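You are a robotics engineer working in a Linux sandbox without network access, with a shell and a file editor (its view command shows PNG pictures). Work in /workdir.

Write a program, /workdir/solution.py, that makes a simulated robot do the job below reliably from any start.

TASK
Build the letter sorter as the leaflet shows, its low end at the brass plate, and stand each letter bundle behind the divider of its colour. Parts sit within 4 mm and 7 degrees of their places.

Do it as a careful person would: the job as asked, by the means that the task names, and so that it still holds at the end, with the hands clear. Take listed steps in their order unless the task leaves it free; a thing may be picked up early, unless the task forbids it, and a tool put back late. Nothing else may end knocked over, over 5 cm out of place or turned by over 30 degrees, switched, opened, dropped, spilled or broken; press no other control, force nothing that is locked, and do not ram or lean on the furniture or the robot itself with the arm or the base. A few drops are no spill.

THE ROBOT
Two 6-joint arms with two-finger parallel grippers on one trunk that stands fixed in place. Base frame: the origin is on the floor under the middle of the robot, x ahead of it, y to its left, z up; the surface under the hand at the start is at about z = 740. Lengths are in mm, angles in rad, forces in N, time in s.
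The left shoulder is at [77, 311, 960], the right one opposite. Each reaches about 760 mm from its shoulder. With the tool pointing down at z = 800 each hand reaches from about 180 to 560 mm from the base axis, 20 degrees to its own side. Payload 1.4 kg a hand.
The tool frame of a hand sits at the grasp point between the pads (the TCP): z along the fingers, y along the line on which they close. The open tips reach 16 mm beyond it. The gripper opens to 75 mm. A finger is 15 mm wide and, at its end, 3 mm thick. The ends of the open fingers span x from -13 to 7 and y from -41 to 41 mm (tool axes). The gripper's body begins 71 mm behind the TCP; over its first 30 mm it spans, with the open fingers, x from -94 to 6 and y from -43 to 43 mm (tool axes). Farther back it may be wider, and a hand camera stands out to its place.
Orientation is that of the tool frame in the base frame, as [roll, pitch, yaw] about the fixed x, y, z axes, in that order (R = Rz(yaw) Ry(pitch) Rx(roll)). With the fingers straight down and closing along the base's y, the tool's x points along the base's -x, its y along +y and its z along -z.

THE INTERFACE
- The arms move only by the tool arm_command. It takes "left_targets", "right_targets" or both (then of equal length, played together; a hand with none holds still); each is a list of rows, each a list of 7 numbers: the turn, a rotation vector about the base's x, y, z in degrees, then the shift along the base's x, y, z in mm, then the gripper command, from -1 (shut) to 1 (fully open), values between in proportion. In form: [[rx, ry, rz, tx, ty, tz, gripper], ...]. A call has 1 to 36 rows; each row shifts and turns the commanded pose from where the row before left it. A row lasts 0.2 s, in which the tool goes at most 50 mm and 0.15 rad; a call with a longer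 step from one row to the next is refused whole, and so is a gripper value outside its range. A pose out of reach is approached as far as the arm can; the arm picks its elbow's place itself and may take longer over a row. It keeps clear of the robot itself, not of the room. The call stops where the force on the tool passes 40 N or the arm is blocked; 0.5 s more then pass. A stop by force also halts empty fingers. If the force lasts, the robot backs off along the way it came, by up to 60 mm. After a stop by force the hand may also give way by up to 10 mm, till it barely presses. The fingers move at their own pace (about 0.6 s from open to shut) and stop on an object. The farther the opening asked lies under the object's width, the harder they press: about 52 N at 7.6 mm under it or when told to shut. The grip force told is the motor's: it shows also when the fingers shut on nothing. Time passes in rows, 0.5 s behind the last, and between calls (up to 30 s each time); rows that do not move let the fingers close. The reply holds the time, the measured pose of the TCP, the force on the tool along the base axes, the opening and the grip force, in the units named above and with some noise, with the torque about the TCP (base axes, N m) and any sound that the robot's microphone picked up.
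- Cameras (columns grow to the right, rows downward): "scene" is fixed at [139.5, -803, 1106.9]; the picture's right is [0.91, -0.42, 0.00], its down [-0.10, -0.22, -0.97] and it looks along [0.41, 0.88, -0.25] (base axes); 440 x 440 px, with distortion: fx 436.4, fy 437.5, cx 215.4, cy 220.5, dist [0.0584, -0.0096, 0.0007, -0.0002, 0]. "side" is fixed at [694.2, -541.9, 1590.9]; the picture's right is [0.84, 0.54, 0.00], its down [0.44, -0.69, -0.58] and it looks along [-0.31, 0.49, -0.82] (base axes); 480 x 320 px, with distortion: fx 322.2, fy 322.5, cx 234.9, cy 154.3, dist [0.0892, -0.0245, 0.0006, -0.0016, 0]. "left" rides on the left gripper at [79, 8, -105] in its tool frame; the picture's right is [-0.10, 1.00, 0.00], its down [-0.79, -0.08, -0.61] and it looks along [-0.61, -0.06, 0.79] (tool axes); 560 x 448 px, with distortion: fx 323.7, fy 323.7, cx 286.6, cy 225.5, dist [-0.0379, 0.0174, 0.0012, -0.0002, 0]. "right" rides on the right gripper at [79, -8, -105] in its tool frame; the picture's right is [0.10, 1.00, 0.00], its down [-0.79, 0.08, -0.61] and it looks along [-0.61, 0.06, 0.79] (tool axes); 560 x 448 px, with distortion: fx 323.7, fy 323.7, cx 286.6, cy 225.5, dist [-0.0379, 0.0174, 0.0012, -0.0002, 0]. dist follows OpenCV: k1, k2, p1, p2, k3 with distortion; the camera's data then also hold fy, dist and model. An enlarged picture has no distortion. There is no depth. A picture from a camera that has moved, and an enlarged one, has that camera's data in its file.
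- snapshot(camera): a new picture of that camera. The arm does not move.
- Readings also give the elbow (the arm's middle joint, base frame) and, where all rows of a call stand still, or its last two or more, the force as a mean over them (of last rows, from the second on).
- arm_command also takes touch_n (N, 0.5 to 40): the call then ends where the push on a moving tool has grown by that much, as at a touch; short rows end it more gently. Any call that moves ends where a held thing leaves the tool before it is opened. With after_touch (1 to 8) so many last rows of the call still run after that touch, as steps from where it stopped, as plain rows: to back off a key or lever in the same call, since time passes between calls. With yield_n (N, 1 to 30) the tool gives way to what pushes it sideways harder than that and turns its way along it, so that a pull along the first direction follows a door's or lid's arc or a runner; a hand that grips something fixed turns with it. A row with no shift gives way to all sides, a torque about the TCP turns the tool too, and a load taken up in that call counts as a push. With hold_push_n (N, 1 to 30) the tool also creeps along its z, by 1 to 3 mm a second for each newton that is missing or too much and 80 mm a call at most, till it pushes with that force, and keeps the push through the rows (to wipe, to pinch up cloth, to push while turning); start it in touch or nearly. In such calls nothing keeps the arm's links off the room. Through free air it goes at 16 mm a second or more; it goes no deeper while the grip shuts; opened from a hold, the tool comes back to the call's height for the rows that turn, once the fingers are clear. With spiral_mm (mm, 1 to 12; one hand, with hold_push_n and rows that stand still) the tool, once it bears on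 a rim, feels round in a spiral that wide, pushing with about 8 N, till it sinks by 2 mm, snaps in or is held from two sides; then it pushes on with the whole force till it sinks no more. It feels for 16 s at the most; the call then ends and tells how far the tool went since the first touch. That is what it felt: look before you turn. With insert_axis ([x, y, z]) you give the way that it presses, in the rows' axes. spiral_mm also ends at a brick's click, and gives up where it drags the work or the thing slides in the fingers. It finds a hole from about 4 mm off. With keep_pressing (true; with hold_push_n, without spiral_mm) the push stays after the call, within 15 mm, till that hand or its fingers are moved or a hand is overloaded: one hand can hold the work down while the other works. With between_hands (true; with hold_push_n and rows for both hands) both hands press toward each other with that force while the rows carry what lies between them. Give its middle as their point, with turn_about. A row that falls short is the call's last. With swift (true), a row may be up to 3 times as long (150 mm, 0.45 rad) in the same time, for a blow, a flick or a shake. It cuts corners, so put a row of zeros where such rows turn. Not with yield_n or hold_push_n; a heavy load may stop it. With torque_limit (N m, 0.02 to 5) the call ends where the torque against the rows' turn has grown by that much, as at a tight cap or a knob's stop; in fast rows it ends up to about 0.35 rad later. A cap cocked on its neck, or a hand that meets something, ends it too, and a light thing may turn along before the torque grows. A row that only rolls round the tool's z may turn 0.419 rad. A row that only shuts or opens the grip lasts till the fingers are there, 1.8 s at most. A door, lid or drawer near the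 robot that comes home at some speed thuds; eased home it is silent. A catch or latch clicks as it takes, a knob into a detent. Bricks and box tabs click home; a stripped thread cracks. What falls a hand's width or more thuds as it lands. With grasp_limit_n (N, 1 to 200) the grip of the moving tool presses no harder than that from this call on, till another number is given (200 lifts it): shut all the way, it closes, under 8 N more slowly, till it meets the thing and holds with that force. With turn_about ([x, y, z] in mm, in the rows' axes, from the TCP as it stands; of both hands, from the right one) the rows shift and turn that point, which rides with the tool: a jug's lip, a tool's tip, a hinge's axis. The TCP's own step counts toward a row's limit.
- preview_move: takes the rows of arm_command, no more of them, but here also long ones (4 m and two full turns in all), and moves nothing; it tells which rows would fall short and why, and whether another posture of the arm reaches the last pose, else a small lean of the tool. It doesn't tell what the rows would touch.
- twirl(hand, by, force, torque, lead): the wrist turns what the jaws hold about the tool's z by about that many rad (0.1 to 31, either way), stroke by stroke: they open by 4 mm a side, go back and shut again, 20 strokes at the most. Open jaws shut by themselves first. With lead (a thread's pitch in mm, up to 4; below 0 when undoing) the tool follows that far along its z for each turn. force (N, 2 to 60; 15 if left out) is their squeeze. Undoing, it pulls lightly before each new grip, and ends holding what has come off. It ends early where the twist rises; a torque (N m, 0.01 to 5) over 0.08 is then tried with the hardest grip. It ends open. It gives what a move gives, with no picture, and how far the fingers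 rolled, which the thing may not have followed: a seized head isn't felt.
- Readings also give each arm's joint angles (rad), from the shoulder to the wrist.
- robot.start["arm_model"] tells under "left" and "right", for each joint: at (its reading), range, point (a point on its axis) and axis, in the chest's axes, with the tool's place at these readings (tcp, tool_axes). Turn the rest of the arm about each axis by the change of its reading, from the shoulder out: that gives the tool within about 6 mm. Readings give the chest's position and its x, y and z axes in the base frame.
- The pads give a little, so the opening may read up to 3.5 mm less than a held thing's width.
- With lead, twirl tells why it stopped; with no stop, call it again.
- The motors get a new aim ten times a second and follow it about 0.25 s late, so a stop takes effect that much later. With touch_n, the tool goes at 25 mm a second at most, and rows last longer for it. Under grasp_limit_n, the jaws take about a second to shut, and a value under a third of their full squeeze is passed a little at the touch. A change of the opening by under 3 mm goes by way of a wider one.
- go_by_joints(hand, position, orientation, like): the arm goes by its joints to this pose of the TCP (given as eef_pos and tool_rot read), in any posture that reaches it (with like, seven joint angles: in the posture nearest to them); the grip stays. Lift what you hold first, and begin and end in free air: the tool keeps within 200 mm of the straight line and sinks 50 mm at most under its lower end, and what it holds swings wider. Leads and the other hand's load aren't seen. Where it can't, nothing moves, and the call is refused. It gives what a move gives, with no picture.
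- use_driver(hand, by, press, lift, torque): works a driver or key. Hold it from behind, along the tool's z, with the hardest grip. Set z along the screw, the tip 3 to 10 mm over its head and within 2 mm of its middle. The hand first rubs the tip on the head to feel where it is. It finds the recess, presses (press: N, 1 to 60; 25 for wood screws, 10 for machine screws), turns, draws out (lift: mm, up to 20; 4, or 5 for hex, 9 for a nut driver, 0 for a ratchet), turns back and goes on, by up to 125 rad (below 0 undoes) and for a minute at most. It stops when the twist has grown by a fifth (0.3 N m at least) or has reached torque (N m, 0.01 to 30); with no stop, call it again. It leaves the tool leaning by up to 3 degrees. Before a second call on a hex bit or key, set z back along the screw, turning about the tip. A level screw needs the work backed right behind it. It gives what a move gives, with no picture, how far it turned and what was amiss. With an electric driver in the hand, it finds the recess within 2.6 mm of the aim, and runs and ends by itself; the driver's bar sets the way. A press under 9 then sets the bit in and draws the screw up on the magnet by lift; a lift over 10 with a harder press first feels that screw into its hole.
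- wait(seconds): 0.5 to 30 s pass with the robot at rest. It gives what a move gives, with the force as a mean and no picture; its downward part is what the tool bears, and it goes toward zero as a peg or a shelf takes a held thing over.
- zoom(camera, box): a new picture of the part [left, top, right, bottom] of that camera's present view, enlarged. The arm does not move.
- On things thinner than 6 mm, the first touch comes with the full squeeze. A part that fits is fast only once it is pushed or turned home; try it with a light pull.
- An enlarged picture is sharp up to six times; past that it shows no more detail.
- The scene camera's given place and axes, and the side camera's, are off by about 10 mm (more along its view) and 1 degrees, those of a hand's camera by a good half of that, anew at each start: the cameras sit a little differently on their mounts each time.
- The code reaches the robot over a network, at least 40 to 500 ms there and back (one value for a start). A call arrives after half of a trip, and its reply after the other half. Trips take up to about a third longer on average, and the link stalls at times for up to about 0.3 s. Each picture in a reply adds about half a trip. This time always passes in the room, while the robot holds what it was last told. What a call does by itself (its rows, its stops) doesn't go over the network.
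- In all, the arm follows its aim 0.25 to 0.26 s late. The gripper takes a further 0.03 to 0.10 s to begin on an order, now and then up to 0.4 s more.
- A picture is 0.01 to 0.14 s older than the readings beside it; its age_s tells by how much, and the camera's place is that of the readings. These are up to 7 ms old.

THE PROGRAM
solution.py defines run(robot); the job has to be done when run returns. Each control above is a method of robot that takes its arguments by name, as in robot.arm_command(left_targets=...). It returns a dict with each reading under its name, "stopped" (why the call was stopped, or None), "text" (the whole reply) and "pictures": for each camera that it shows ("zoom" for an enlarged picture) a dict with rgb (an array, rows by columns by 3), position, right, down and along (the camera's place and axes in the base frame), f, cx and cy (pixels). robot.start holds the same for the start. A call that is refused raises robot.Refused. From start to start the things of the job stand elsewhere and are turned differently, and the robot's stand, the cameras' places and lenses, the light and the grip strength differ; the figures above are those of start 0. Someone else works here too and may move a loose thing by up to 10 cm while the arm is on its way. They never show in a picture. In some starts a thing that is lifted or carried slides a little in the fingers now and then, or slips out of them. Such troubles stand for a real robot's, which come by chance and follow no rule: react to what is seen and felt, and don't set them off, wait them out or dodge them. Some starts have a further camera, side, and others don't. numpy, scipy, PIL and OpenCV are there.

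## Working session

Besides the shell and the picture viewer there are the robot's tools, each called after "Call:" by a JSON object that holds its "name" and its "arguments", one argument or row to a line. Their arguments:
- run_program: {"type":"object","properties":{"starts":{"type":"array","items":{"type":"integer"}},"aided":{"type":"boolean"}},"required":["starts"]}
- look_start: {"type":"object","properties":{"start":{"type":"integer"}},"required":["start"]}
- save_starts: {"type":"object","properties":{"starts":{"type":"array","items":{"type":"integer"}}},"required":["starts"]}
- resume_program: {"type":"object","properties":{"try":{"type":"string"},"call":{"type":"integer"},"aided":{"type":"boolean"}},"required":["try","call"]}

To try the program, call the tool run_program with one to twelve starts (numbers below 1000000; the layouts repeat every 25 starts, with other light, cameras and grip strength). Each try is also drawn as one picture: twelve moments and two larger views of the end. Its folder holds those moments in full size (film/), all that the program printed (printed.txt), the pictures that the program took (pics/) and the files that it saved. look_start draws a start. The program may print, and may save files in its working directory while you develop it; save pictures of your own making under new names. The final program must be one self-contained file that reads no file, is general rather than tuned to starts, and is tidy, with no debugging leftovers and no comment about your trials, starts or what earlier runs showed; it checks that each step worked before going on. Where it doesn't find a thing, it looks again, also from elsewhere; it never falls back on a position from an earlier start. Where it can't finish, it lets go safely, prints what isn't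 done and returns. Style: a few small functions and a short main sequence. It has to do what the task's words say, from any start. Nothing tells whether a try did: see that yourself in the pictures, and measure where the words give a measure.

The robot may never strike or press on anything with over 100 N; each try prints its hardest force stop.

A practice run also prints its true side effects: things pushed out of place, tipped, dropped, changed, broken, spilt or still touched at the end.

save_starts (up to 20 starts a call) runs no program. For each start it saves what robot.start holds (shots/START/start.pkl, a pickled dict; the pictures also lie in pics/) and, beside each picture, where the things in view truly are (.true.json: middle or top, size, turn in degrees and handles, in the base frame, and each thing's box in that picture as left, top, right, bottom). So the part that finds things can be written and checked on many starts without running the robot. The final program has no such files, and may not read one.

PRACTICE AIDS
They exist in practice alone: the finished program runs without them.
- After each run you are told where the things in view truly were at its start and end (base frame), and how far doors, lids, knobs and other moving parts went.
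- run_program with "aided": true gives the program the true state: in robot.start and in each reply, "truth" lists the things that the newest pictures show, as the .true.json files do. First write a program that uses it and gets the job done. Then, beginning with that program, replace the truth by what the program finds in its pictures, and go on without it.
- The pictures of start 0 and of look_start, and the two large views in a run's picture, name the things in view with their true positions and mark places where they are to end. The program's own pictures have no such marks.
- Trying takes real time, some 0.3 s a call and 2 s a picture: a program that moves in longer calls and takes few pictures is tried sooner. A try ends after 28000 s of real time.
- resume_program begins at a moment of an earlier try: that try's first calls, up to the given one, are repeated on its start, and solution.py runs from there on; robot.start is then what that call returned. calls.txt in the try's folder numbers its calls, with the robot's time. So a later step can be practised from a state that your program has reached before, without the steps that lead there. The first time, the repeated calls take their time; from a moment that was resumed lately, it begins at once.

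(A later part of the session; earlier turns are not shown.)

```bash
cd /workdir; cat src/a_geom.py src/b_vision.py src/c_hand.py
```

```text
import re
from contextlib import suppress
from itertools import product
from types import SimpleNamespace

import cv2
import numpy as np
from scipy.spatial.transform import Rotation

inv, norm = np.linalg.inv, np.linalg.norm
X, Y, Z = np.eye(3)
FLAT = np.array([0, 0, 1, 1, 1, 0])  # the part of a step that keeps a thing on the table


# ---------------------------------------------------------------- poses (4 x 4, mm and degrees)

def pose(place=(0, 0, 0), turn=(0, 0, 0)):
    T = np.eye(4)
    T[:3, :3] = Rotation.from_rotvec(turn, degrees=True).as_matrix()
    T[:3, 3] = place
    return T


def stepped(T, step):
    """T turned about its own origin by step[:3] and shifted by step[3:], both in the base's axes."""
    S = pose(turn=step[:3]) @ T
    S[..., :3, 3] = T[..., :3, 3] + step[3:]
    return S


def step_to(A, B):
    """The step that takes pose A to pose B."""
    return np.r_[Rotation.from_matrix(B[:3, :3] @ A[:3, :3].T).as_rotvec(degrees=True), B[:3, 3] - A[:3, 3]]


def near(A, B, distance, angle):
    step = step_to(A, B)
    return norm(step[3:]) < distance and norm(step[:3]) < angle


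def shifted(T, by):
    return pose(by) @ T


def apply(T, points):
    return np.asarray(points, float) @ T[:3, :3].T + T[:3, 3]


def bearing(v):
    return np.degrees(np.arctan2(v[1], v[0]))


def on_table(x, y, yaw):
    return pose((x, y, TABLE), Z * yaw)


def columns(rows):
    return [np.array(column) for column in zip(*rows)]


def unit(v):
    return v / np.maximum(norm(v, axis=-1, keepdims=True), 1e-9)


# ---------------------------------------------------------------- the things and their shapes

TABLE = 740
GROOVE_FLOOR, SLOT_FLOOR = 10, 8  # in the plinth and in the holders
# log(red / green), log(blue / green), and the tolerance of each
TINTS = {'table': (-.14, .15, .06, .06), 'wood': (.26, -.33, .09, .14), 'rail': (.25, -.34, .11, .15),
         'red': (.66, -.13, .2, .14), 'green': (-.39, -.33, .15, .12), 'yellow': (.11, -.68, .08, .19),
         'blue': (-.24, .29, .13, .14), 'black': (0, .08, .13, .13), 'paper': (.01, -.07, .09, .1),
         'finger': (0, 0, .3, .35)}
STUFF = list(TINTS)
TABLE_COLOUR = 130 * np.exp([TINTS['table'][0], 0, TINTS['table'][1]])
SLOT_X, STEP_Z = np.arange(-80, 81, 40), np.arange(42, 99, 14)  # a rail's slots, and the height of the step before each
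BAND = 40  # half the width of a bundle's coloured band
BOARD_SLOTS, BOARD_KIT = np.arange(-3, 4) * 37, ['yellow', 'blue', 'black', 'green', 'red']  # the rails follow
LETTER_SLOTS, LETTER_KIT = np.arange(-1.5, 2) * 58, ['yellow', 'blue', 'green', 'red']
LEAFLET = ['green', 'yellow', 'red', 'blue', 'black']  # the dividers, from the low end up
DIVIDER_ORDER, BUNDLE_ORDER = ['black', 'blue', 'red', 'green', 'yellow'], ['red', 'blue', 'green', 'yellow']


class Shape:
    """A solid as boxes (to hide or hit things), coloured spots (to find it) and edge samples (to fit it).

    A spot is a point, its normal and its stuff. A sample is a point, a direction, the normals and the stuffs of its
    faces a and b, whether it shows between them, and its length. Seen from outside, a lies left of the direction.
    """

    def __init__(self):
        self.boxes, self.spots, self.samples = np.zeros((0, 2, 3)), np.zeros((0, 7)), np.zeros((0, 16))

    def points(self):
        """Points along its edges, and the corners and middles of its boxes."""
        shares = np.indices((3, 3, 3)).reshape(3, -1).T / 2
        return np.r_[self.samples[::2, :3], (self.boxes[:, :1] * (1 - shares) + self.boxes[:, 1:] * shares).reshape(-1, 3)]

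    def box(self, low, high, stuff=None):
        low, high = np.sort([low, high], axis=0)
        self.boxes = np.r_[self.boxes, [[low, high]]]
        for normal in (X, -X, Y, -Y, Z) if stuff else ():
            self.patch(np.where(normal > 0, high, low), np.where(normal < 0, low, high), normal, stuff)

    def patch(self, low, high, normal, stuff, pitch=18):
        counts = np.round(np.subtract(high, low) / pitch).astype(int) + np.equal(low, high)
        points = low + np.subtract(high, low) * (np.indices(counts).reshape(3, -1).T + .5) / np.maximum(counts, 1)
        self.spots = np.r_[self.spots, np.c_[points, np.tile([*normal, STUFF.index(stuff)], (len(points), 1))]]

    def edge(self, p, q, a, b, stuff, other=None, crease=True, pitch=4):
        """An edge between faces with the normals a and b; with other, a border of paint on one face."""
        p, q = np.array(p, float), np.array(q, float)
        if np.cross(a, b) @ (q - p) < -1e-6:
            p, q = q, p
        count = max(2, round(norm(q - p) / pitch))
        rest = np.r_[unit(q - p), a, b, STUFF.index(stuff), STUFF.index(other or stuff), crease, min(4, norm(q - p) / count)]
        points = p + np.outer((np.arange(count) + .5) / count, q - p)
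        self.samples = np.r_[self.samples, np.c_[points, np.tile(rest, (count, 1))]]

    def prism(self, outline, half, stuff):
        """A board of thickness 2 * half with an anticlockwise outline in x and z."""
        points = np.array([(x, 0, z) for x, z in outline], float)
        sides = np.roll(points, -1, axis=0) - points
        normals = unit(np.cross(Y, sides))
        for i, (p, side, out) in enumerate(zip(points, sides, normals)):
            if norm(side) > 7:
                for sign in (-1, 1):
                    self.edge(p + sign * half * Y, p + side + sign * half * Y, out, sign * Y, stuff)
            if np.cross(sides[i - 1], side) @ Y < 0:
                self.edge(p - half * Y, p + half * Y, normals[i - 1], out, stuff, crease=normals[i - 1] @ out < .1)


def base_shape(length, width, height, slots, halves, slot_length, across):
    """A wooden base with chamfered slots, of the given half widths and distances from its middle along the axis across."""
    shape, corner, top = Shape(), np.array([length / 2, width / 2, 0]), height * Z
    shape.box(-corner, corner + top - 2 * Z, 'wood')
    for out in (X, Y, -X, -Y):
        along = np.cross(Z, out)
        p, q = (out - along) * corner, (out + along) * corner
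        shape.edge(p + top, q + top, out, Z, 'wood')
        shape.edge(q, q + top, out, along, 'wood')
        shape.patch(*np.sort([p + 12 * out, q + 12 * out], axis=0), Z, 'table', pitch=9)
    reach = np.cross(across, Z) * slot_length / 2
    for at, slot_half in zip(slots, halves):
        for sign in (-1, 1):
            lip = (at + sign * slot_half) * across + top - 1.5 * Z
            shape.edge(lip - reach, lip + reach, unit(Z - sign * across), -sign * across, 'wood', pitch=8)
            end = at * across + sign * reach + top
            shape.edge(end - across * slot_half, end + across * slot_half, Z, -sign * unit(reach), 'wood')
    return shape


def rail_shape():
    """A rail with its low end at -x."""
    shape = Shape()
    outline = [(-94, 2), (-92, 0), (92, 0), (94, 2)]
    ends = np.r_[-94, np.c_[SLOT_X - 2.6, SLOT_X + 2.6].ravel(), 94].reshape(6, 2)
    for i in range(5, -1, -1):
        (left, right), top = ends[i], STEP_Z[min(i, 4)]
        outline += [(right, top - 2), (right - 2, top), (left + 2, top), (left, top - 2)]
        shape.box((left, -3, 0), (right, 3, top), 'rail')
        if i:
            outline += [(left, STEP_Z[i - 1] - 14), (left - 5.2, STEP_Z[i - 1] - 14)]
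            shape.box((left - 7, -3, 0), (left + 2, 3, STEP_Z[i - 1] - 14))
    shape.prism(outline, 3, 'rail')
    return shape


def divider_shape(colour):
    shape = Shape()
    notch = [(-6.6, 0), (-3.6, 3), (-3.6, 12), (3.6, 12), (3.6, 3), (6.6, 0)]
    corner = [(70 + 10 * np.cos(a), 82 + 10 * np.sin(a)) for a in np.linspace(0, np.pi / 2, 5)]
    outline = [(-80, 3), (-77, 0)] + [(x + at, z) for at in (-50, 50) for x, z in notch] + [(77, 0), (80, 3)]
    shape.prism(outline + corner + [(-x, z) for x, z in corner[::-1]], 2, colour)
    shape.box((-80, -2, 0), (80, 2, 92), colour)
    if colour != 'black':
        shape.spots[(abs(shape.spots[:, 0]) < 40) & (shape.spots[:, 2] > 68), 6] = STUFF.index('paper')
        for sign in (-1, 1):
            label = [(sign * x, -2 * sign, z) for x, z in ((-40, 68), (40, 68), (40, 86), (-40, 86))]
            for i in range(4):
                shape.edge(label[i - 1], label[i], -sign * Y, -sign * Y, 'paper', colour)
    return shape


def bundle_shape(colour):
    shape = Shape()
    shape.prism([(-70, 0), (70, 0), (70, 90), (-70, 90)], 11, 'paper')
    shape.box((-70, -11, 0), (70, 11, 90), 'paper')
    shape.samples[abs(shape.samples[:, 0]) < BAND, 12:14] = STUFF.index(colour)
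    shape.spots[abs(shape.spots[:, 0]) < BAND, 6] = STUFF.index(colour)
    for sign in (-1, 1):
        loop = [(sign * BAND, sign * y, z) for y, z in ((-11, 0), (-11, 90), (11, 90), (11, 0))]
        for i, out in enumerate((-sign * Y, Z, sign * Y)):
            shape.edge(loop[i], loop[i + 1], out, out, colour, 'paper')
    return shape


def hand_shape(opening, camera=False):
    """Fingers, body and wrist in the tool frame, with or without the camera on its bracket."""
    shape = Shape()
    for sign in (-1, 1):
        for tip, root, back, thick in ((16, 7, -14, 3.6), (7, 0, -19, 5), (0, -14, -29, 8), (-14, -22, -35, 10.5),
                                       (-22, -30, -41, 13.5), (-30, -36, -46, 16), (-36, -58, -70, 25)):
            shape.box((back, sign * (opening / 2 - 1), root), (9, sign * (opening / 2 + thick), tip))
    shape.box((-94, -50, -101), (6, 50, -58))
    shape.box((-78, -34, -275), (-10, 34, -101))
    if camera:
        shape.box((10, -25, -125), (100, 25, -88))
    return shape


def finger_outlines():
    """The outlines of the open fingers as their hand's camera sees them, in the tool frame."""
    shape, toward = Shape(), unit(X - Z)
    outline = np.array([(8, 57.5, -46.5), (8, 44.1, -14.5), (8, 41.5, .5), (8, 38.5, 14.5), (8, 37.5, 14.5),
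                        (-5.5, 37.5, 14.5), (-21.1, 37.5, -5.5), (-34.6, 37.5, -26.5)])
    for line in (outline[::-1], outline * (1, -1, 1)):
        for p, q in zip(line, line[1:]):
            shape.edge(p, q, toward, -toward, 'finger')
    return shape


def first_hit(eye, points, solids):
    """The share of the way from the eye to each point at which one of the solids, a list of (shape, pose), is met."""
    first = np.full(len(points), np.inf)
    for shape, T in solids:
        start = apply(inv(T), eye)
        ray = apply(inv(T), points)[:, None] - start
        ray[abs(ray) < 1e-6] = 1e-6
        low, high = (shape.boxes[:, 0] + .4 - start) / ray, (shape.boxes[:, 1] - .4 - start) / ray
        enter, leave = np.minimum(low, high).max(-1), np.maximum(low, high).min(-1)
        first = np.minimum(first, np.where((enter < leave) & (enter > 0), enter, np.inf).min(-1))
    return first


def pierced(eye, points, solids):
    return first_hit(eye, points, solids) < 1


def clearance(points, solids):
    """The distance of each point from the solids, below zero inside."""
    gap = np.inf
    for shape, T in solids:
        local = apply(inv(T), points)[..., None, :]
        outside = np.maximum(shape.boxes[:, 0] - local, local - shape.boxes[:, 1])
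        gap = np.minimum(gap, (norm(np.maximum(outside, 0), axis=-1) + np.minimum(outside.max(-1), 0)).min(-1))
    return gap


# ---------------------------------------------------------------- fitting shapes to pictures

def camera_pose(picture):
    T = pose(picture['position'])
    T[:3, :3] = Rotation.from_matrix(np.c_[picture['right'], picture['down'], picture['along']]).as_matrix()
    return T


def tint(rgb):
    logs = np.log(rgb + 4)
    return logs[..., [0, 2]] - logs[..., [1]]


def likeness(rgb, stuff):
    """How much colours look like the stuff (an index into STUFF), from 0 to 1."""
    model = np.array(list(TINTS.values()), np.float32)[stuff]
    return np.exp(-.5 * (((tint(rgb) - model[..., :2]) / model[..., 2:]) ** 2).sum(-1))


class View:
    """An undistorted picture with the pose T of its camera, and the solids that ride on the camera."""

    def __init__(self, picture, T, balance=1, riders=()):
        self.rgb = cv2.GaussianBlur(picture['rgb'].astype(np.float32), (0, 0), .6) * np.float32(balance)
        self.f, self.centre, self.T = picture['f'], np.array([picture['cx'], picture['cy']]), T
        self.size, self.riders = np.array(self.rgb.shape[1::-1]), riders

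    def project(self, points):
        local = apply(inv(self.T), points)
        return local[..., :2] / np.maximum(local[..., 2:], 1) * self.f + self.centre

    def inside(self, pixels):
        return ((pixels > 3) & (pixels < self.size - 4)).all(-1)

    def hidden(self, points, solids):
        return pierced(self.T[:3, 3], points, [(shape, self.T @ T) for shape, T in self.riders] + solids)

    def coarse(self):
        """For cells of four pixels square: their likeness to each stuff, and their points at a depth of 1 mm."""
        small = cv2.resize(self.rgb, self.size // 4, interpolation=cv2.INTER_AREA)
        pixels = np.indices(small.shape[:2]).reshape(2, -1).T[:, ::-1] * 4 + 1.5
        points = apply(self.T, np.c_[(pixels - self.centre) / self.f, np.ones(len(pixels))])
        return np.stack([likeness(small, stuff).ravel() for stuff in range(len(STUFF))]), points

    def cells(self, points):
        """The coarse cells that show the points; for those outside the picture, the last cell."""
        pixels = self.project(points)
        return np.where(self.inside(pixels), pixels.astype(int) // 4 @ (1, self.size[0] // 4), -1)

    def colours(self, pixels):
        pixels = pixels.astype(np.float32)
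        return cv2.remap(self.rgb, pixels[..., 0], pixels[..., 1], cv2.INTER_LINEAR, borderMode=cv2.BORDER_REPLICATE)


def visible_edges(view, shape, T, solids):
    """The edge samples of a shape at T that the view should show, in the base frame."""
    s = shape.samples.copy()
    s[:, :3] = apply(T, s[:, :3])
    s[:, 3:12] = (s[:, 3:12].reshape(-1, 3) @ T[:3, :3].T).reshape(-1, 9)
    grazing = np.where((s[:, 6:9] == s[:, 9:12]).all(1, keepdims=True), .2, .05)
    facing = np.einsum('nfk,nk->nf', s[:, 6:12].reshape(-1, 2, 3), unit(view.T[:3, 3] - s[:, :3])) > grazing
    keep = facing.any(1) & (~facing.all(1) | (s[:, 14] > 0)) & view.inside(view.project(s[:, :3]))
    keep[keep] = ~view.hidden(s[keep, :3], solids)
    return np.c_[s[keep], facing[keep]]


def edge_candidates(view, s, radius):
    """Across each sample: the offsets (px) and strengths of the likeliest edges, and px per mm of motion."""
    pixel = view.project(s[:, :3])
    along = view.project(s[:, :3] + s[:, 3:6]) - pixel
    length, along = norm(along, axis=1) * s[:, 15], unit(along)
    across = along[:, ::-1] * (1, -1)
    line = pixel[:, None] + np.arange(-radius - 4, radius + 5)[:, None] * across[:, None]
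    rgb = sum(view.colours(line + k * along[:, None]) for k in (-1, 0, 1)) / 3
    change = rgb[:, 3:-1] - rgb[:, 1:-3]
    slope = np.sqrt(change.mean(-1) ** 2 + 4 * change.var(-1))
    before, here, after = slope[:, 1:-3], slope[:, 2:-2], slope[:, 3:-1]
    peak = (here > before) & (here >= after) & view.inside(line[:, 4:-4])
    offset = np.arange(-radius, radius + 1) + .5 * (before - after) / np.minimum(before - 2 * here + after, -1e-6)
    side_a, side_b = rgb[:, 6:-2], rgb[:, 2:-6]
    contrast = (here / (rgb[:, 4:-4].mean(-1) + 15)) ** 2
    strength = peak * contrast / (contrast + .008)
    stuff, facing = s[:, 12:14].astype(int), s[:, 16:18] > 0
    for face, (near, far) in enumerate(((side_a, rgb[:, 8:]), (side_b, rgb[:, :-8]))):
        alike = np.maximum(likeness(near, stuff[:, [face]]), .7 * likeness(far, stuff[:, [face]]))
        strength *= np.where(facing[:, [face]], .1 + .9 * alike, 1)
    # Between two faces of one colour, the one that faces upward is the brighter.
    upward = np.where(facing.all(1), s[:, 8] - s[:, 11], (facing[:, 0] & (s[:, 8] > .6)) * 1. - (facing[:, 1] & (s[:, 11] > .6)))
    darker = (side_a - side_b).sum(-1) * (upward * (abs(upward) > .5))[:, None] < 0
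    strength *= np.where(darker & (norm(tint(side_a) - tint(side_b), axis=-1) < .25), .2, 1)
    best = np.argsort(-strength, axis=1)[:, :min(8, 2 + radius // 3)]
    gradient = np.stack([((view.project(s[:, :3] + .01 * axis) - pixel) * across).sum(1) * 100 for axis in (X, Y, Z)], 1)
    offset = np.take_along_axis(np.where(peak, offset, 1e3), best, 1)
    return offset, np.take_along_axis(strength, best, 1), gradient, np.minimum(length / 4, 1)


def motion_rows(points, gradient, T):
    """Px of edge motion per degree and mm that the pose T, which carries the points, moves in its own axes."""
    return np.c_[np.radians(np.cross(points - T[:3, 3], gradient)) @ T[:3, :3], gradient @ T[:3, :3]]


def solve(J, offset, strength, weight, stiffness, pull, starts, widths):
    """The step that best lays the samples on candidate edges, searched from many starts with narrowing windows."""
    steps = starts
    for width in widths:
        miss = offset - (steps @ J.T)[..., None]
        match = strength / (1 + (miss / width) ** 2) ** 2
        choice = match.argmax(-1)[..., None]
        miss, match = (np.take_along_axis(v, choice, -1)[..., 0] for v in (miss, match))
        score = match @ weight - .1 * (((steps @ stiffness) - 2 * pull) * steps).sum(1)
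        w = match * weight / max(1, width / 2) ** 2
        normal = (J.T * w[:, None]) @ J + stiffness
        steps = steps + np.linalg.solve(normal, ((w * miss) @ J + pull - steps @ stiffness)[..., None])[..., 0]
    return steps[score.argmax()]


def own_step(T, other):
    """The turn and shift from T to the other pose, in T's own axes."""
    return step_to(np.eye(4), inv(T) @ other)


def belief_terms(free, beliefs):
    """Normal equations of the beliefs: (thing, expected pose, spread, what it rides on or None)."""
    stiffness, pull = np.zeros((6 * len(free),) * 2), np.zeros(6 * len(free))
    for thing, expected, spread, carrier in beliefs:
        rows = np.zeros((6, len(free), 6))
        rows[:, free.index(thing)] = np.eye(6)
        if carrier in free:
            R, lever = expected[:3, :3].T, np.radians(np.cross(np.eye(3), expected[:3, 3])).T
            rows[:, free.index(carrier)] = -np.block([[R, 0 * R], [R @ lever, R]])
        rows = rows.reshape(6, -1) / np.c_[list(spread)]
        stiffness += rows.T @ rows
        pull += rows.T @ (own_step(thing.T, expected if carrier is None else carrier.T @ expected) / spread)
    return stiffness, pull


def fit(views, things, solids, beliefs, radii):
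    """Moves the views and things that the beliefs name until the things' edges lie on those in the pictures.

    One round for each search radius (px). Notes each thing's share of matched edges, and returns that of all.
    """
    free = list(dict.fromkeys(belief[0] for belief in beliefs))
    random, blocks = np.random.default_rng(0), []
    for thing in things:
        thing.share = 0
    for radius in radii:
        blocks, owner = [], []
        for view in views:
            for index, thing in enumerate(things):
                s = visible_edges(view, thing.shape, thing.T, [(solid.shape, solid.T) for solid in solids])
                if len(s):
                    offset, strength, gradient, weight = edge_candidates(view, s, radius)
                    J = np.zeros((len(s), len(free), 6))
                    for mover, sign in ((thing, 1), (view, -1)):
                        if mover in free:
                            J[:, free.index(mover)] = sign * motion_rows(s[:, :3], gradient, mover.T)
                    blocks.append((J.reshape(len(s), -1), offset, strength, weight))
                    owner += [index] * len(s)
        if not blocks:
            break
        J, offset, strength, weight = (np.concatenate(column) for column in zip(*blocks))
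        stiffness, pull = belief_terms(free, beliefs)
        starts, some, widths = np.zeros((1, len(pull))), slice(None), [2.5, 2, 1.5, 1.5, 1.5, 1.5]
        if radius > 5:
            spread = inv(stiffness + J.T @ J / len(J) / (radius / 3) ** 2)
            starts = random.multivariate_normal(starts[0], spread, 4 * radius) * np.c_[np.linspace(0, 1.3, 4 * radius)]
            some = slice(None, None, 1 + len(J) // 600)
            widths = list(np.geomspace(radius / 5 + 1, 2, 9)) + [2, 2]
        step = solve(J[some], offset[some], strength[some], weight[some], stiffness, pull, starts, widths)
        for mover, own in zip(free, step.reshape(-1, 6)):
            mover.T = mover.T @ pose(own[3:], own[:3])
    if not blocks:
        return 0
    matched = ((abs(offset - (J @ step)[:, None]) < 1.3) & (strength > .15)).any(1) * weight
    hits, counts = (np.bincount(owner, values, len(things)) for values in (matched, weight))
    for thing, share in zip(things, hits / (counts + 3)):
        thing.share = share
    return hits.sum() / (counts.sum() + 10)


def place_all(movers, poses):
    for mover, T in zip(movers, poses):
        mover.T = T


def best_fit(views, things, solids, belief, *rounds):
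    """Fits the one mover of the belief with each list of radii in turn, till most edges match, and keeps the best."""
    mover, trials = belief[0], []
    start = mover.T
    for radii in rounds:
        mover.T = start
        trials.append((fit(views, things, solids, [belief], radii), mover.T))
        if trials[-1][0] > .85:
            break
    share, mover.T = max(trials, key=lambda trial: trial[0])
    return share


# ---------------------------------------------------------------- the hands

DOWN = pose(turn=180 * Y)  # fingers down, camera toward the robot
UPPER_ARM, FOREARM = 264, 252.2
HAND_CORNERS = np.array([(x, y, z) for x, z in ((0, 16), (-94, -58), (95, -90)) for y in (-40, 40)])


class Trouble(Exception):
    """A step has not worked."""


def posture(shoulder, T):
    """How far (mm) tool poses lie within an arm's reach, and the swing, pitch, lean and roll (degrees) that they take."""
    wrist = T[..., :3, 3] + T[..., :3, :3] @ (-44, 0, -166.3) - shoulder
    swing = np.arctan2(wrist[..., 1], wrist[..., 0])
    cos, sin = np.cos(swing)[..., None], np.sin(swing)[..., None]
    x, y, up = (T[..., i, :3] * (-1, 1, -1) for i in range(3))
    ahead, aside = cos * x + sin * y, cos * y - sin * x
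    pitch, roll = np.arctan2(ahead[..., 2], up[..., 2]), np.arctan2(aside[..., 0], aside[..., 1])
    out, high = norm(wrist[..., :2], axis=-1) + 74 * np.sin(pitch) - 20, wrist[..., 2] + 74 * np.cos(pitch)
    span = np.hypot(out, high)
    elbow = np.arccos(np.clip((span ** 2 - UPPER_ARM ** 2 - FOREARM ** 2) / (2 * UPPER_ARM * FOREARM), -1, 1))
    lift = np.arctan2(out, high) - np.arctan2(FOREARM * np.sin(elbow), UPPER_ARM + FOREARM * np.cos(elbow))
    bend = pitch + 2.9 - lift - elbow
    margins = [511 - span, span - 200, out - 60, 200 * (1.46 - abs(bend))]
    return np.min(margins, axis=0), np.degrees([swing, pitch, -np.arcsin(aside[..., 2].clip(-1, 1)), roll])


class Hand:
    """One arm. Its tool is told to be at aim and read to be at read; the pictures show it at T."""

    def __init__(self, robot, name):
        self.robot, self.name, self.side = robot, name, 1 if name == 'left' else -1
        self.shoulder = np.array([60, 300 * self.side, 960])
        self.error, self.balance, self.opening = np.zeros(6), np.ones(3), 75
        self.part = self.hold = None  # what it carries, and that thing's pose in the tool frame
        self.note(robot.start)
        self.aim, self.lens = self.read, robot.start['pictures'][name]
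        self.given_mount = self.mount = inv(self.read) @ camera_pose(self.lens)

    @property
    def T(self):
        return stepped(self.read, self.error)

    def note(self, reply):
        self.read = pose(reply[f'{self.name}_eef_pos'])
        self.read[:3, :3] = Rotation.from_euler('xyz', reply[f'{self.name}_tool_rot']).as_matrix()
        self.width, self.force = reply[f'{self.name}_gripper_width'], reply[f'{self.name}_ft_force']
        self.shape = hand_shape(self.width)
        self.carry_along()

    def seen_from(self, view):
        self.error = step_to(self.read, view.T @ inv(self.mount))
        self.carry_along()

    def carry_along(self):
        if self.part:
            self.part.T = self.T @ self.hold

    def posture(self, T):
        return posture(self.shoulder, stepped(T, -self.error))

    def reach(self, T):
        margin, (_, _, lean, roll) = self.posture(T)
        return np.min([margin, 7 * (113 - abs(roll)), 7 * (70 - abs(lean))], axis=0)

    def outline(self):
        """The points of the tool frame that may hang lowest."""
        return np.r_[HAND_CORNERS, apply(self.hold, self.part.corners)] if self.part else HAND_CORNERS

    def eased(self, T, margin=0):
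        """T, leaned out or in about the foot of what it carries as far as it takes to bring it into reach."""
        foot, outline = apply(T, self.hold[:3, 3] if self.part else 16 * Z), self.outline()
        axis, floor = unit(np.cross(foot - self.shoulder, Z)), apply(T, outline)[:, 2].min()
        trials = []
        for lean in sorted(np.r_[-20:6:.5, 6:60:2], key=abs):
            leaned = pose(foot, axis * lean) @ shifted(T, -foot)
            trials.append(shifted(leaned, Z * (floor - apply(leaned, outline)[:, 2].min())))
            if self.posture(trials[-1])[0] > margin:
                break
        return trials[self.posture(np.array(trials))[0].argmax()]

    def command(self, steps):
        rows = [[*map(float, step), self.opening / 37.5 - 1] for step in steps]
        try:
            reply = self.robot.arm_command(**{f'{self.name}_targets': rows})
        except self.robot.Refused as refusal:
            raise Trouble(f'a move of the {self.name} hand was refused: {refusal}')
        self.note(reply)
        if reply['stopped']:
            self.aim = self.read
            raise Trouble(f'the {self.name} hand was {reply["stopped"].split(";")[0]}')
        short = re.search(rf'{self.name} hand out of reach.*?row (\d+)', reply['text'])
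        for step in steps[:short and int(short[1])]:
            self.aim = stepped(self.aim, step)
        if short:
            self.relax(pace=30)
            raise Trouble(f'the {self.name} arm has come to the end of its reach')

    def follow(self, poses, pace):
        """Moves by the steps from one pose to the next, at pace (mm a row)."""
        steps, readings = [], [stepped(T, -self.error) for T in poses]
        for step in map(step_to, [self.read] + readings, readings):
            count = int(np.ceil(max(norm(step[3:]), 4 * norm(step[:3]), .1) / pace))
            steps += [step / count] * count
        for chunk in np.array_split(steps + [np.zeros(6)], len(steps) // 36 + 1):
            self.command(chunk)

    def relax(self, pace=8):
        """Takes the aim back to where the tool is, so that the soft joints no longer pull."""
        self.follow([stepped(stepped(self.read, step_to(self.aim, self.read)), self.error)], pace)

    def go(self, *goals, pace=10):
        """Moves straight from one goal to the next."""
        path = []
        for start, goal in zip((self.T,) + goals, goals):
            step = step_to(start, goal)
            path += [stepped(start, step * share) for share in np.linspace(0, 1, 2 + int(norm(step[3:]) / 20))[1:]]
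        self.follow([self.eased(T) for T in path], pace)

    def raised(self, T, height):
        return shifted(T, Z * max(0, height - apply(T, self.outline())[:, 2].min()))

    def travel(self, goal, height):
        """Moves up, and across to above the goal, with everything that it carries above height."""
        rise = self.raised(self.T, height)[2, 3] - self.T[2, 3]
        path = [shifted(self.T, Z * up) for up in np.linspace(0, rise, 1 + int(np.ceil(rise / 20)))]
        start, end = (np.r_[T[:3, 3], posture(self.shoulder, T)[1]] for T in (self.T, goal))
        count = 2 + int(max(norm((end - start)[:3]), 4 * norm((end - start)[3:])) / 26)
        for *place, swing, pitch, lean, roll in np.linspace(start, end, count):
            T = pose(place, swing * Z) @ pose(turn=pitch * Y) @ pose(turn=lean * X) @ pose(turn=roll * Z) @ DOWN
            path.append(self.raised(T, height))
        path = [self.eased(T, margin=min(index, 8)) for index, T in enumerate(path)]
        self.follow(path, pace=30)
        if not near(self.T, path[-1], 20, 6):
            self.relax()
            raise Trouble(f'the {self.name} hand has been held up on its way')
        self.aim = self.read

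    def grip(self, opening):
        """Opens or shuts the fingers and returns how wide they then stand."""
        self.opening = opening
        self.command(np.zeros((3, 6)))
        return self.width

    def look(self, focus=None):
        """A view through the hand's camera, enlarged on the points in focus."""
        whole = View(self.lens, self.T @ self.mount)
        box = np.array([(0, 0), whole.size])
        if focus is not None:
            pixels = whole.project(focus)
            box = np.clip([pixels.min(0) - 15, pixels.max(0) + 15], [[0], [80]], whole.size - [[80], [0]])
        picture = self.robot.zoom(camera=self.name, box=box.ravel().tolist())['pictures']['zoom']
        self.read = camera_pose(picture) @ inv(self.given_mount)
        return View(picture, self.T @ self.mount, self.balance, [(self.shape, inv(self.mount))])

    def aimed(self, eye, target):
        """The tool pose with the camera at eye that shows the target in the open, beyond the fingertips."""
        along = unit(np.subtract(target, eye))
        right = unit(np.cross(Z, along))
        camera = pose(eye)
        camera[:3, :3] = np.c_[right, np.cross(along, right), along]
        return camera @ pose(turn=-17 * X) @ inv(self.mount)
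```

```bash
cd /workdir; cat src/d_scene.py src/e_see.py src/f_plan.py
```

```text
# ---------------------------------------------------------------- the scene

# For each kind of thing: how far under its top it is gripped, how wide the fingers stand around it when they take it
# and when they let go, and the heights above its place at which it is lined up, each with the miss that is allowed.
KINDS = {'rail': (32, 24, 18, ((45, 4), (20, 1.4))), 'divider': (32, 22, 16, ((65, 4), (45, 1.4))),
         'bundle': (14, 40, 26, ((80, 2.5), (14, 1.5))), 'plinth': (-4, 52, 50, ()), 'holder': (0, 0, 0, ())}
PINCH_WIDTH = {'rail': 56, 'divider': 26.4, 'plinth': 42.4}  # a rail's second step, the tab beside a notch, a groove's wall
PINCHES = {'rail': [((-60, 0, 28), 0)], 'divider': [((x, 0, 1), 90) for x in (-66.8, 66.8)]}  # place and turn


class Thing:
    """A base, or a part that belongs at the pose place on the plinth.

    A part stands in a base at the pose seat. With no base it is in a hand, or it has fallen.
    """

    def __init__(self, name, shape, base=None, seat=np.eye(4), place=None):
        self.name, self.shape, self.base, self.seat, self.place = name, shape, base, seat, place
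        self.T, self.dragged, self.kind = on_table(5000, 0, 0) @ seat, np.zeros(3), name.split()[-1]
        self.share = 0  # of its edges, in the last view that it was fitted to
        self.slot, self.fallen = seat, False  # its seat in its holder, and whether it has yet to be got hold of again
        self.depth, self.wide, self.release, self.hovers = KINDS[self.kind]
        low, high = shape.boxes[:, 0].min(0), shape.boxes[:, 1].max(0)
        self.size, self.middle = high - low, (high + low) / 2
        self.corners = low + self.size * np.indices((2, 2, 2)).reshape(3, -1).T

    def opening(self):
        """How wide the fingers stand as they come down around it."""
        return self.release if self.base and self.base.kind == 'plinth' else self.wide

    def width(self, grip):
        """How far apart it keeps the fingers: by its thickness, or where they pinch it across its edges."""
        return self.size[1] if abs(grip[1, 1]) > .5 else PINCH_WIDTH[self.kind]


def solids_of(things):
    return [(thing.shape, thing.T) for thing in things]


class Scene:
    """The hands, the three bases, and the parts in the order in which they are put in."""

    def __init__(self, robot):
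        self.hands = [Hand(robot, 'left'), Hand(robot, 'right')]
        self.plinth = Thing('plinth', base_shape(190, 212, 24, (-50, 50), [3.6] * 2, 189.2, X))
        boards = Thing('board holder', base_shape(206, 255.4, 22, BOARD_SLOTS, [2.8] * 5 + [3.7] * 2, 191, Y))
        letters = Thing('letter holder', base_shape(164, 224, 26, LETTER_SLOTS, [12.6] * 4, 147, Y))
        self.holders, self.bases, self.parts = [boards, letters], [boards, letters, self.plinth], []
        self.front = self.arranged = None  # the table's near edge, and where the plinth was last found to stand well
        self.troubles, self.random = 0, np.random.default_rng(0)
        for name, slot, side in (('first rail', 6, -1), ('second rail', 5, 1)):
            seat, place = pose((0, BOARD_SLOTS[slot], SLOT_FLOOR)), pose((50 * side, 0, GROOVE_FLOOR), 90 * Z)
            self.parts.append(Thing(name, rail_shape(), boards, seat, place))
        for colour in DIVIDER_ORDER:
            i, seat = LEAFLET.index(colour), pose((0, BOARD_SLOTS[BOARD_KIT.index(colour)], SLOT_FLOOR))
            place = pose((0, SLOT_X[i], GROOVE_FLOOR + STEP_Z[i] - 26))
            self.parts.append(Thing(f'{colour} divider', divider_shape(colour), boards, seat, place))
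        for colour in BUNDLE_ORDER:
            i, seat = LEAFLET.index(colour), pose((0, LETTER_SLOTS[LETTER_KIT.index(colour)], SLOT_FLOOR))
            place = pose((0, SLOT_X[i] + 20, GROOVE_FLOOR + STEP_Z[i + 1]))
            self.parts.append(Thing(f'{colour} bundle', bundle_shape(colour), letters, seat, place))
        self.things = self.bases + self.parts

    def group(self, base):
        return [base] + [part for part in self.parts if part.base is base]

    def move(self, base, T):
        change = T @ inv(base.T)
        for thing in self.group(base):
            thing.T = change @ thing.T

    def headroom(self):
        """A height above which nothing is in the way."""
        return 30 + max(apply(part.T, part.corners)[:, 2].max() for part in self.parts if not self.hand_with(part))

    def table(self):
        shape = Shape()
        shape.box((self.front, -700, TABLE - 30), (690, 700, TABLE))
        return shape, np.eye(4)

    def shuffled(self, cost, spread):
        """Costs of choices, with some chance in them for each trouble in a row, so that a retry goes another way."""
        return cost + self.troubles * spread * self.random.random(len(cost))

    def hand_with(self, part):
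        return next((hand for hand in self.hands if hand.part is part), None)

    def hand_for(self, part):
        return self.hand_with(part) or self.hands[part.kind == 'bundle']

    def holder_of(self, part):
        return self.holders[part.kind == 'bundle']

    def other(self, hand):
        return self.hands[hand is self.hands[0]]


# ---------------------------------------------------------------- finding things

LOOSE_VIEW = (3, 3, 3, 14, 14, 14)  # spreads of beliefs: degrees about, then mm along, a thing's own x, y and z
PLAY = (2.5, .3, .6, 3, 1.2, .4)
SEEN, FOUND = .55, .64  # the share of its edges that a thing must show where it is expected, and elsewhere
WHOLE_TABLE = [(x, y) for x in (400, 550) for y in range(-375, 376, 150)]
VANTAGES = [((170, 190, 1130), (400, 150)), ((230, 330, 1130), (500, 30)), ((250, 330, 1150), (480, 330))]


class Lost(Trouble):
    """A base is not where it was last seen."""

    def __init__(self, base):
        super().__init__(f'the {base.name} is not where it was')
        self.base = base


class Missing(Trouble):
    """A part is not where it should be."""

    def __init__(self, part):
        super().__init__(f'the {part.name} is not where it should be')
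        self.part = part


def calibrate(hand):
    """Finds the camera's cast from the table's colour, and how it sits on the hand from the fingers' outlines."""
    view = hand.look()
    rgb = view.colours(view.project(np.mgrid[360:700:8, -500:500:8, TABLE:TABLE + 1][..., 0].T)).reshape(-1, 3)
    cast = np.ones(3)
    for _ in range(6):
        weight = likeness(rgb * cast, STUFF.index('table')) ** .3
        cast = TABLE_COLOUR / np.average(rgb, axis=0, weights=weight)
    hand.balance = hand.balance * cast
    view.T, view.rgb, view.riders = hand.given_mount, view.rgb * np.float32(cast), []
    fingers = SimpleNamespace(shape=finger_outlines(), T=np.eye(4))
    share = fit([view], [fingers], [], [(view, view.T, (.6, .6, .6, 6, 6, 9), None)], (60, 12, 4))
    if share > .75:
        hand.mount = view.T
    return share > .75


def standing(scene, base):
    """The beliefs that the parts on a base stand at their seats."""
    return [(part, base.T @ part.seat, PLAY, None) for part in scene.group(base)[1:]]


def lock(hand, view, scene, base):
    """Fits the view to a base and its parts, and returns the share of their edges that it shows."""
    group, solids = scene.group(base), scene.things + [scene.other(hand)]
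    loose = (view, view.T, LOOSE_VIEW, None)
    share = best_fit([view], group, solids, loose, (5, 5, 4), (40, 10, 4))
    if share < .35:
        return share
    fit([view], group, solids, [loose], (4,))
    for belief in standing(scene, base):
        if belief[0].share < .7:
            best_fit([view], belief[:1], solids, belief, (4,), (18, 8, 4), (40, 10, 4))
    return fit([view], group, solids, [loose] + standing(scene, base), (4, 4))


def likely_poses(view, scene, base, yaws):
    """The poses of a base on the table at which its colours and those of its parts match the view best."""
    (maps, rays), eye = view.coarse(), view.T[:3, 3]
    maps[:, view.hidden(eye + 500 * (rays - eye), [])] = maps[:, -1] = .25
    grid = np.mgrid[-72:73:12, -72:73:12, :1].reshape(3, -1).T
    taken, found = np.array([other.T[:3, 3] for other in scene.bases if other is not base]), []
    for T in (on_table(*centre, yaw) for centre in WHOLE_TABLE for yaw in yaws):
        solids = [(thing.shape, T @ thing.seat) for thing in scene.group(base)]
        spots = np.concatenate([np.c_[apply(at, shape.spots[:, :3]), shape.spots[:, 3:6] @ at[:3, :3].T,
                                      shape.spots[:, 6]] for shape, at in solids])
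        weight = (spots[:, 3:6] * unit(eye - spots[:, :3])).sum(1)
        seen = weight > .15
        seen[seen] = ~pierced(eye, spots[seen, :3], solids)
        stuff, weight = spots[seen, 6].astype(int), weight[seen]
        weight *= 1 / weight.sum() + 1 / np.bincount(stuff, weight)[stuff] / len(set(stuff))  # rare colours count more
        score = maps[stuff, view.cells(spots[seen, :3] + grid[:, None])] @ weight
        score *= norm(T[:3, 3] + grid[:, None] - taken, axis=-1).min(1) > 160
        found.append((score.max(), shifted(T, grid[score.argmax()])))
    chosen = []
    for _, T in sorted(found, key=lambda item: -item[0]):
        if sum(norm((T - other)[:3, 3]) < 80 for other in chosen) < 6:
            chosen.append(T)
    return chosen[:12]


def adopt(hand, view, scene, base):
    """Takes the hand's height and tilt from a fitted view, and the base's place on the table."""
    change = stepped(view.T, -step_to(hand.T @ hand.mount, view.T) * FLAT) @ inv(view.T)
    scene.move(base, change @ base.T)
    view.T = change @ view.T
    hand.seen_from(view)


def search(hand, view, scene, base, yaws):
    """Looks for a base all over the table and tells whether the view shows it."""
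    group, camera, trials = scene.group(base), view.T, []
    before = [thing.T for thing in group]
    for T in likely_poses(view, scene, base, yaws):
        place_all([view] + group, [camera] + [T @ thing.seat for thing in group])
        trials.append((lock(hand, view, scene, base), view.T, [thing.T for thing in group]))
        if len(trials) > 3 and max(trial[0] for trial in trials) > .8:
            break
    share, view.T, poses = max(trials, key=lambda trial: trial[0])
    place_all(group, poses if share > FOUND else before)
    if share > FOUND:
        adopt(hand, view, scene, base)
    return share > FOUND


def credible(hand, view):
    """Whether a fitted view has the hand's tilt and height anywhere near its readings."""
    error = step_to(hand.read @ hand.mount, view.T)
    return norm(error[:2]) < 10 and abs(error[5]) < 30


def sight(hand, scene, base, focus=None):
    """A fitted view of a base through the hand's camera."""
    view = hand.look(focus)
    if lock(hand, view, scene, base) < SEEN or not credible(hand, view):
        raise Lost(base)
    adopt(hand, view, scene, base)
    return view


def stand_back(hand, scene, vantage=-1):
    """Takes the hand up to a vantage; the last one is the farthest out of the way."""
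    (x, y, z), (ahead, aside) = VANTAGES[vantage]
    hand.travel(hand.aimed((x, y * hand.side, z), (ahead, aside * hand.side, TABLE + 20)), scene.headroom())


def find(hand, scene, base, yaws):
    """Looks over the whole table for a base, from one vantage after the other."""
    for vantage in range(len(VANTAGES)):
        stand_back(hand, scene, vantage)
        if search(hand, hand.look(), scene, base, yaws):
            return
    raise Trouble(f'the {base.name} cannot be found')


def find_again(scene, base):
    for hand in sorted(scene.hands, key=lambda hand: hand.side * hand.T[1, 3]):
        stand_back(hand, scene)
        hand.error = np.zeros(6)
    hand = min(scene.hands, key=lambda hand: 1000 * bool(hand.part) - hand.side * base.T[1, 3])
    hand.opening = 75
    find(hand, scene, base, bearing(base.T[:, 0]) + np.arange(-48, 49, 8))


def square_up(scene):
    """Has the right hand find the plinth too, and turns the scene so that both hands are seen where they are read."""
    (left, right), plinth, by_left = scene.hands, scene.plinth, scene.plinth.T
    find(right, scene, plinth, bearing(by_left[:, 0]) + np.arange(-16, 17, 8))
    seen, read = np.array([inv(by_left) @ left.T, inv(plinth.T) @ right.T]), np.array([left.read, right.read])
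    T = on_table(0, 0, bearing((read[0] - read[1])[:, 3]) - bearing((seen[0] - seen[1])[:, 3]))
    T[:2, 3] = (read - T @ seen)[:, :2, 3].mean(0)
    scene.move(plinth, T)
    for hand, relative in zip(scene.hands, seen):
        hand.error = step_to(hand.read, T @ relative)


def table_front(view, plinth):
    """How near to the robot the table reaches in front of the plinth."""
    start = apply(plinth.T, plinth.corners)[:, 0].min() - 15
    points = np.mgrid[start:150:-3, -150:151:10, TABLE:TABLE + 1][:, :, :, 0].transpose(1, 2, 0) + plinth.T[1, 3] * Y
    pixels = view.project(points)
    on_table_top = ((likeness(view.colours(pixels), STUFF.index('table')) > .2) & view.inside(pixels)).mean(1) > .4
    return points[np.argmin(on_table_top), 0, 0]


def end_face(end):
    """Points on an end face of the plinth, and which of them the brass plate would cover."""
    points = np.array([(x, -107, z) for x in np.r_[-84:-44:4, -28:29:4, 48:85:4] for z in (8, 12, 16)])
    return apply(end, points), abs(points[:, 0]) < 30


def plain_sight(eye, end, scene):
    """How squarely an eye sees an end face of the plinth, or zero where too much of it is hidden."""
    points, on_plate = end_face(end)
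    free = ~pierced(eye, points, solids_of(scene.things))
    return -end[:3, 1] @ unit(eye - points.mean(0)) * (min(free[on_plate].mean(), free[~on_plate].mean()) > .6)


def face_brass_plate(scene):
    """Looks at an end of the plinth and turns its frame so that the brass plate is at -y."""
    plinth = scene.plinth
    eyes = [(hand, np.array([x, y * hand.side, 1070])) for hand in scene.hands
            for x in (150, 250, 350) for y in (150, 250, 350, 420)]
    sights = [(hand, eye, turn) for hand, eye in eyes for turn in (0, 180)
              if hand.reach(hand.aimed(eye, plinth.T[:3, 3])) > 0]
    sights.sort(key=lambda s: -plain_sight(s[1], plinth.T @ pose(turn=s[2] * Z), scene))
    for hand, eye, turn in sights[:6]:
        hand.travel(hand.aimed(eye, plinth.T[:3, 3]), scene.headroom())
        sight(hand, scene, plinth)
        view = sight(hand, scene, plinth, apply(plinth.T, plinth.corners))
        points, on_plate = end_face(plinth.T @ pose(turn=turn * Z))
        free = ~view.hidden(points, solids_of(scene.things))
        yellowness = -tint(view.colours(view.project(points)[None])[0])[:, 1]
        stand_back(hand, scene)
        if min((free & on_plate).sum(), (free & ~on_plate).sum()) > 12:
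            brass = np.median(yellowness[free & on_plate]) - np.median(yellowness[free & ~on_plate])
            if not .06 < brass < .14:
                plinth.T = plinth.T @ pose(turn=(turn if brass > .1 else turn + 180) * Z)
                return
    raise Trouble('the brass plate cannot be made out')


def survey(scene):
    (left, right), (boards, letters, plinth) = scene.hands, scene.bases
    for hand in scene.hands:
        if not any(stand_back(hand, scene, vantage) or calibrate(hand) for vantage in range(len(VANTAGES))):
            raise Trouble(f'the {hand.name} camera does not show its fingers')
    find(left, scene, plinth, range(0, 180, 8))
    square_up(scene)
    find(left, scene, boards, range(0, 360, 8))
    find(right, scene, letters, range(0, 360, 8))
    scene.front = table_front(sight(left, scene, plinth), plinth)
    face_brass_plate(scene)


# ---------------------------------------------------------------- choosing grips and places

AMPLE = 20  # mm of reach in hand beyond which more is of no use


def grips_on(thing):
    """Tool poses in a thing's frame, and their awkwardness. The plinth is held by the strip beside a groove."""
    if thing.kind == 'plinth':
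        spots = [pose((side * 77.6, along, 28), 90 * Z) for side in (-1, 1) for along in (-65, 0, 65)]
    elif thing.kind == 'rail':
        spots = [pose((x + 20, 0, max(38, top - thing.depth))) for x, top in zip(SLOT_X, STEP_Z[1:])]
    else:
        spots = [pose((x, 0, thing.size[2] - thing.depth)) for x in range(-66, 67, 22) if abs(x) < thing.size[0] / 2 - 12]
    leans = (0,) if thing.kind == 'plinth' else range(-40, 51, 10)
    return columns((spot @ pose(turn=way * Z) @ DOWN @ pose(turn=-lean * Y), abs(lean) / 8 + norm(spot[:2, 3]) / 25)
                   for spot in spots for way in (0, 180) for lean in leans)


def room_for_hand(tools, opening, solids):
    """Whether the hand touches none of the solids, at each of the tool poses."""
    points = np.concatenate([apply(T, shape.samples[::2, :3]) for shape, T in solids])
    points, hand = points[points[:, 2] > TABLE + 30], hand_shape(opening, camera=True)
    return np.array([clearance(points[norm(points - T[:3, 3], axis=1) < 170], [(hand, T)]).min(initial=9) > 1.2
                     for T in tools], bool)


def others_then(scene, part):
    """The other parts as solids, as they stand when it is the part's turn."""
    index = scene.parts.index(part)
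    built = [(other.shape, scene.plinth.T @ other.place) for other in scene.parts[:index]]
    return built + solids_of(scene.parts[index + 1:])


def room_on_plinth(scene, part, grips):
    """The poses that a part may have on the plinth, and for each of them which of the grips can put it there."""
    places = np.array([part.place] + [part.place @ pose(turn=180 * Z)] * (part.kind != 'rail'))
    solids = others_then(scene, part) + solids_of([scene.plinth])
    fits = np.tile((abs(grips[:, 1, 1]) > .9) & (grips[:, 2, 2] < -.4) & (grips[:, 2, 3] > 30), (len(places), 1))
    for place, some in zip(places, fits):
        some[some] = room_for_hand(scene.plinth.T @ place @ grips[some], part.release, solids)
    return places, fits


def ways_to_put(scene, part):
    """The grips on a part that leave room at both ends, the poses on the plinth that they lead to, their cost."""
    grips, cost = grips_on(part)
    free = room_for_hand(part.T @ grips, part.opening(), others_then(scene, part) + solids_of([part]))
    places, fits = room_on_plinth(scene, part, grips)
    place, grip = np.nonzero(fits & free)
    if not len(grip):
        raise Trouble(f'there is no room to grip the {part.name}')
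    return grips[grip], places[place], cost[grip]


def spare_reach(hand, *tools):
    """The least reach in hand at the tool poses and a little above them; a lack of it counts threefold."""
    margins = [hand.reach(shifted(T, up * Z)) for T in tools for up in (0, 40)]
    least = np.min(np.broadcast_arrays(*margins), axis=0)
    return np.minimum(least, AMPLE) + 2 * np.minimum(least, 0)


def can_slide(scene, base, step):
    """Whether a base stays on the table and off the others when it is slid by the step."""
    rim = base.shape.samples[::3, :3] * (1, 1, 0) + 10 * Z
    others = solids_of(other for other in scene.bases if other is not base)
    path = np.array([apply(stepped(base.T, step * share), rim) for share in np.linspace(0, 1, 8)])
    gaps = clearance(path, others).min(1)
    return path[-1, :, 0].min() > min(scene.front - 10, path[0, :, 0].min()) and gaps.min() >= min(10, gaps[0] - 1)


def best_slide(scene, base, turns, xs, merit):
    """The slide of a base that is worth the most, by the merit of the changes of pose; None if it best stays."""
    steps = np.array([(0, 0, turn, x, y, 0) for turn in turns for x in xs for y in range(-45, 46, 15)])
    steps = steps[[not step.any() or can_slide(scene, base, step) for step in steps]]
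    changes = np.array([stepped(base.T, step) @ inv(base.T) for step in steps])
    effort = norm(steps * (0, 0, 5, 1, 2, 0), axis=1)
    best = np.argmin(effort / 25 + 5 * (effort > 0) - merit(changes[:, None]))
    return steps[best] if effort[best] else None


def plinth_slide(scene):
    """The slide that brings the places of all parts that are still to be put in into reach."""
    def merit(changes):
        total = sum(spare_reach(hand, changes[:, 0] @ scene.plinth.T @ hand.part.place @ inv(hand.hold))
                    for hand in scene.hands if hand.part)
        for part in scene.parts:
            if part.base in scene.holders:
                grips, places, cost = ways_to_put(scene, part)
                drawn_near = shifted(part.T, -X * max(0, part.T[0, 3] - 480))
                reach = spare_reach(scene.hand_for(part), drawn_near @ grips, changes @ scene.plinth.T @ places @ grips)
                total += (reach - cost / 4).max(1)
        return total / len(scene.group(scene.plinth))
    return best_slide(scene, scene.plinth, range(-30, 31, 10), range(-220, 61, 10), merit)


def holder_slide(scene, part):
    """The slide of its holder that brings a part into reach; for the last part, that takes the holder back."""
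    hand, holder, (grips, places, cost) = scene.hand_for(part), part.base, ways_to_put(scene, part)

    def merit(changes):
        if scene.group(holder) == [holder, part]:
            astray = holder.dragged + (changes[:, 0] @ holder.T - holder.T)[:, :3, 3]
            return -norm(astray, axis=1) * (norm(holder.dragged) > 25)
        return (spare_reach(hand, changes @ part.T @ grips, scene.plinth.T @ places @ grips) - cost / 4).max(1)
    return best_slide(scene, holder, [0], range(-220, 221, 10), merit)


def best_way(scene, part):
    """The grip on a part, and the pose on the plinth that it then gets."""
    grips, places, cost = ways_to_put(scene, part)
    reach = spare_reach(scene.hand_for(part), part.T @ grips, scene.plinth.T @ places @ grips)
    best = np.argmax(reach - scene.shuffled(cost, 2))
    return grips[best], places[best]


def best_handle(scene, base, step):
    """The hand, the thing and the grip by which a base is slid: its nearest part, or else the bare plinth itself."""
    thing = min(scene.group(base)[1:] or [base], key=lambda part: part.T[0, 3] + 1000 * (part.kind == 'bundle'))
    grips, cost = grips_on(thing)
    start, end = thing.T @ grips, stepped(base.T, step) @ inv(base.T) @ thing.T @ grips
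    bystanders = [base] + [part for part in scene.parts if part.base is not base]
    for tools, things in ((start, scene.parts), (end, bystanders)):
        cost += 100 * ~room_for_hand(tools, thing.opening() + 4, solids_of(things))
    hands, cost = scene.hands if base is scene.plinth else [scene.hand_for(thing)], scene.shuffled(cost, 2)
    merits = np.array([spare_reach(hand, start, end) - cost - abs(start[:, 1, 3] - hand.shoulder[1]) / 100
                       - 1000 * bool(hand.part) for hand in hands])
    which, best = np.unravel_index(merits.argmax(), merits.shape)
    return hands[which], thing, grips[best]


def lookout(hand, scene, place, tool):
    """A pose from which the hand's camera sees a part at its place at a slant, well away from the tool that holds it."""
    target = apply(place, 50 * Z)
    eyes = np.mgrid[120:461:30, 220:491:30, 1020:1101:40].reshape(3, -1).T * (1, hand.side, 1)
    poses = np.array([hand.aimed(eye, target) for eye in eyes])
    slant = np.degrees(np.arccos(abs(unit((eyes - target)[:, :2]) @ place[:2, 1])))
    room = [norm((apply(T, HAND_CORNERS)[:, None] - apply(tool, HAND_CORNERS))[..., :2], axis=-1).min() for T in poses]
    cost = abs(slant - 45) + norm(eyes - target, axis=1) / 8 + norm(poses[:, :3, 3] - hand.T[:3, 3], axis=1) / 30
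    cost += np.interp(room, (0, 100, 140), (1000, 30, 0)) + 20 * np.maximum(0, 10 - hand.reach(poses))
    return poses[np.argmin(scene.shuffled(cost, 30))]
```

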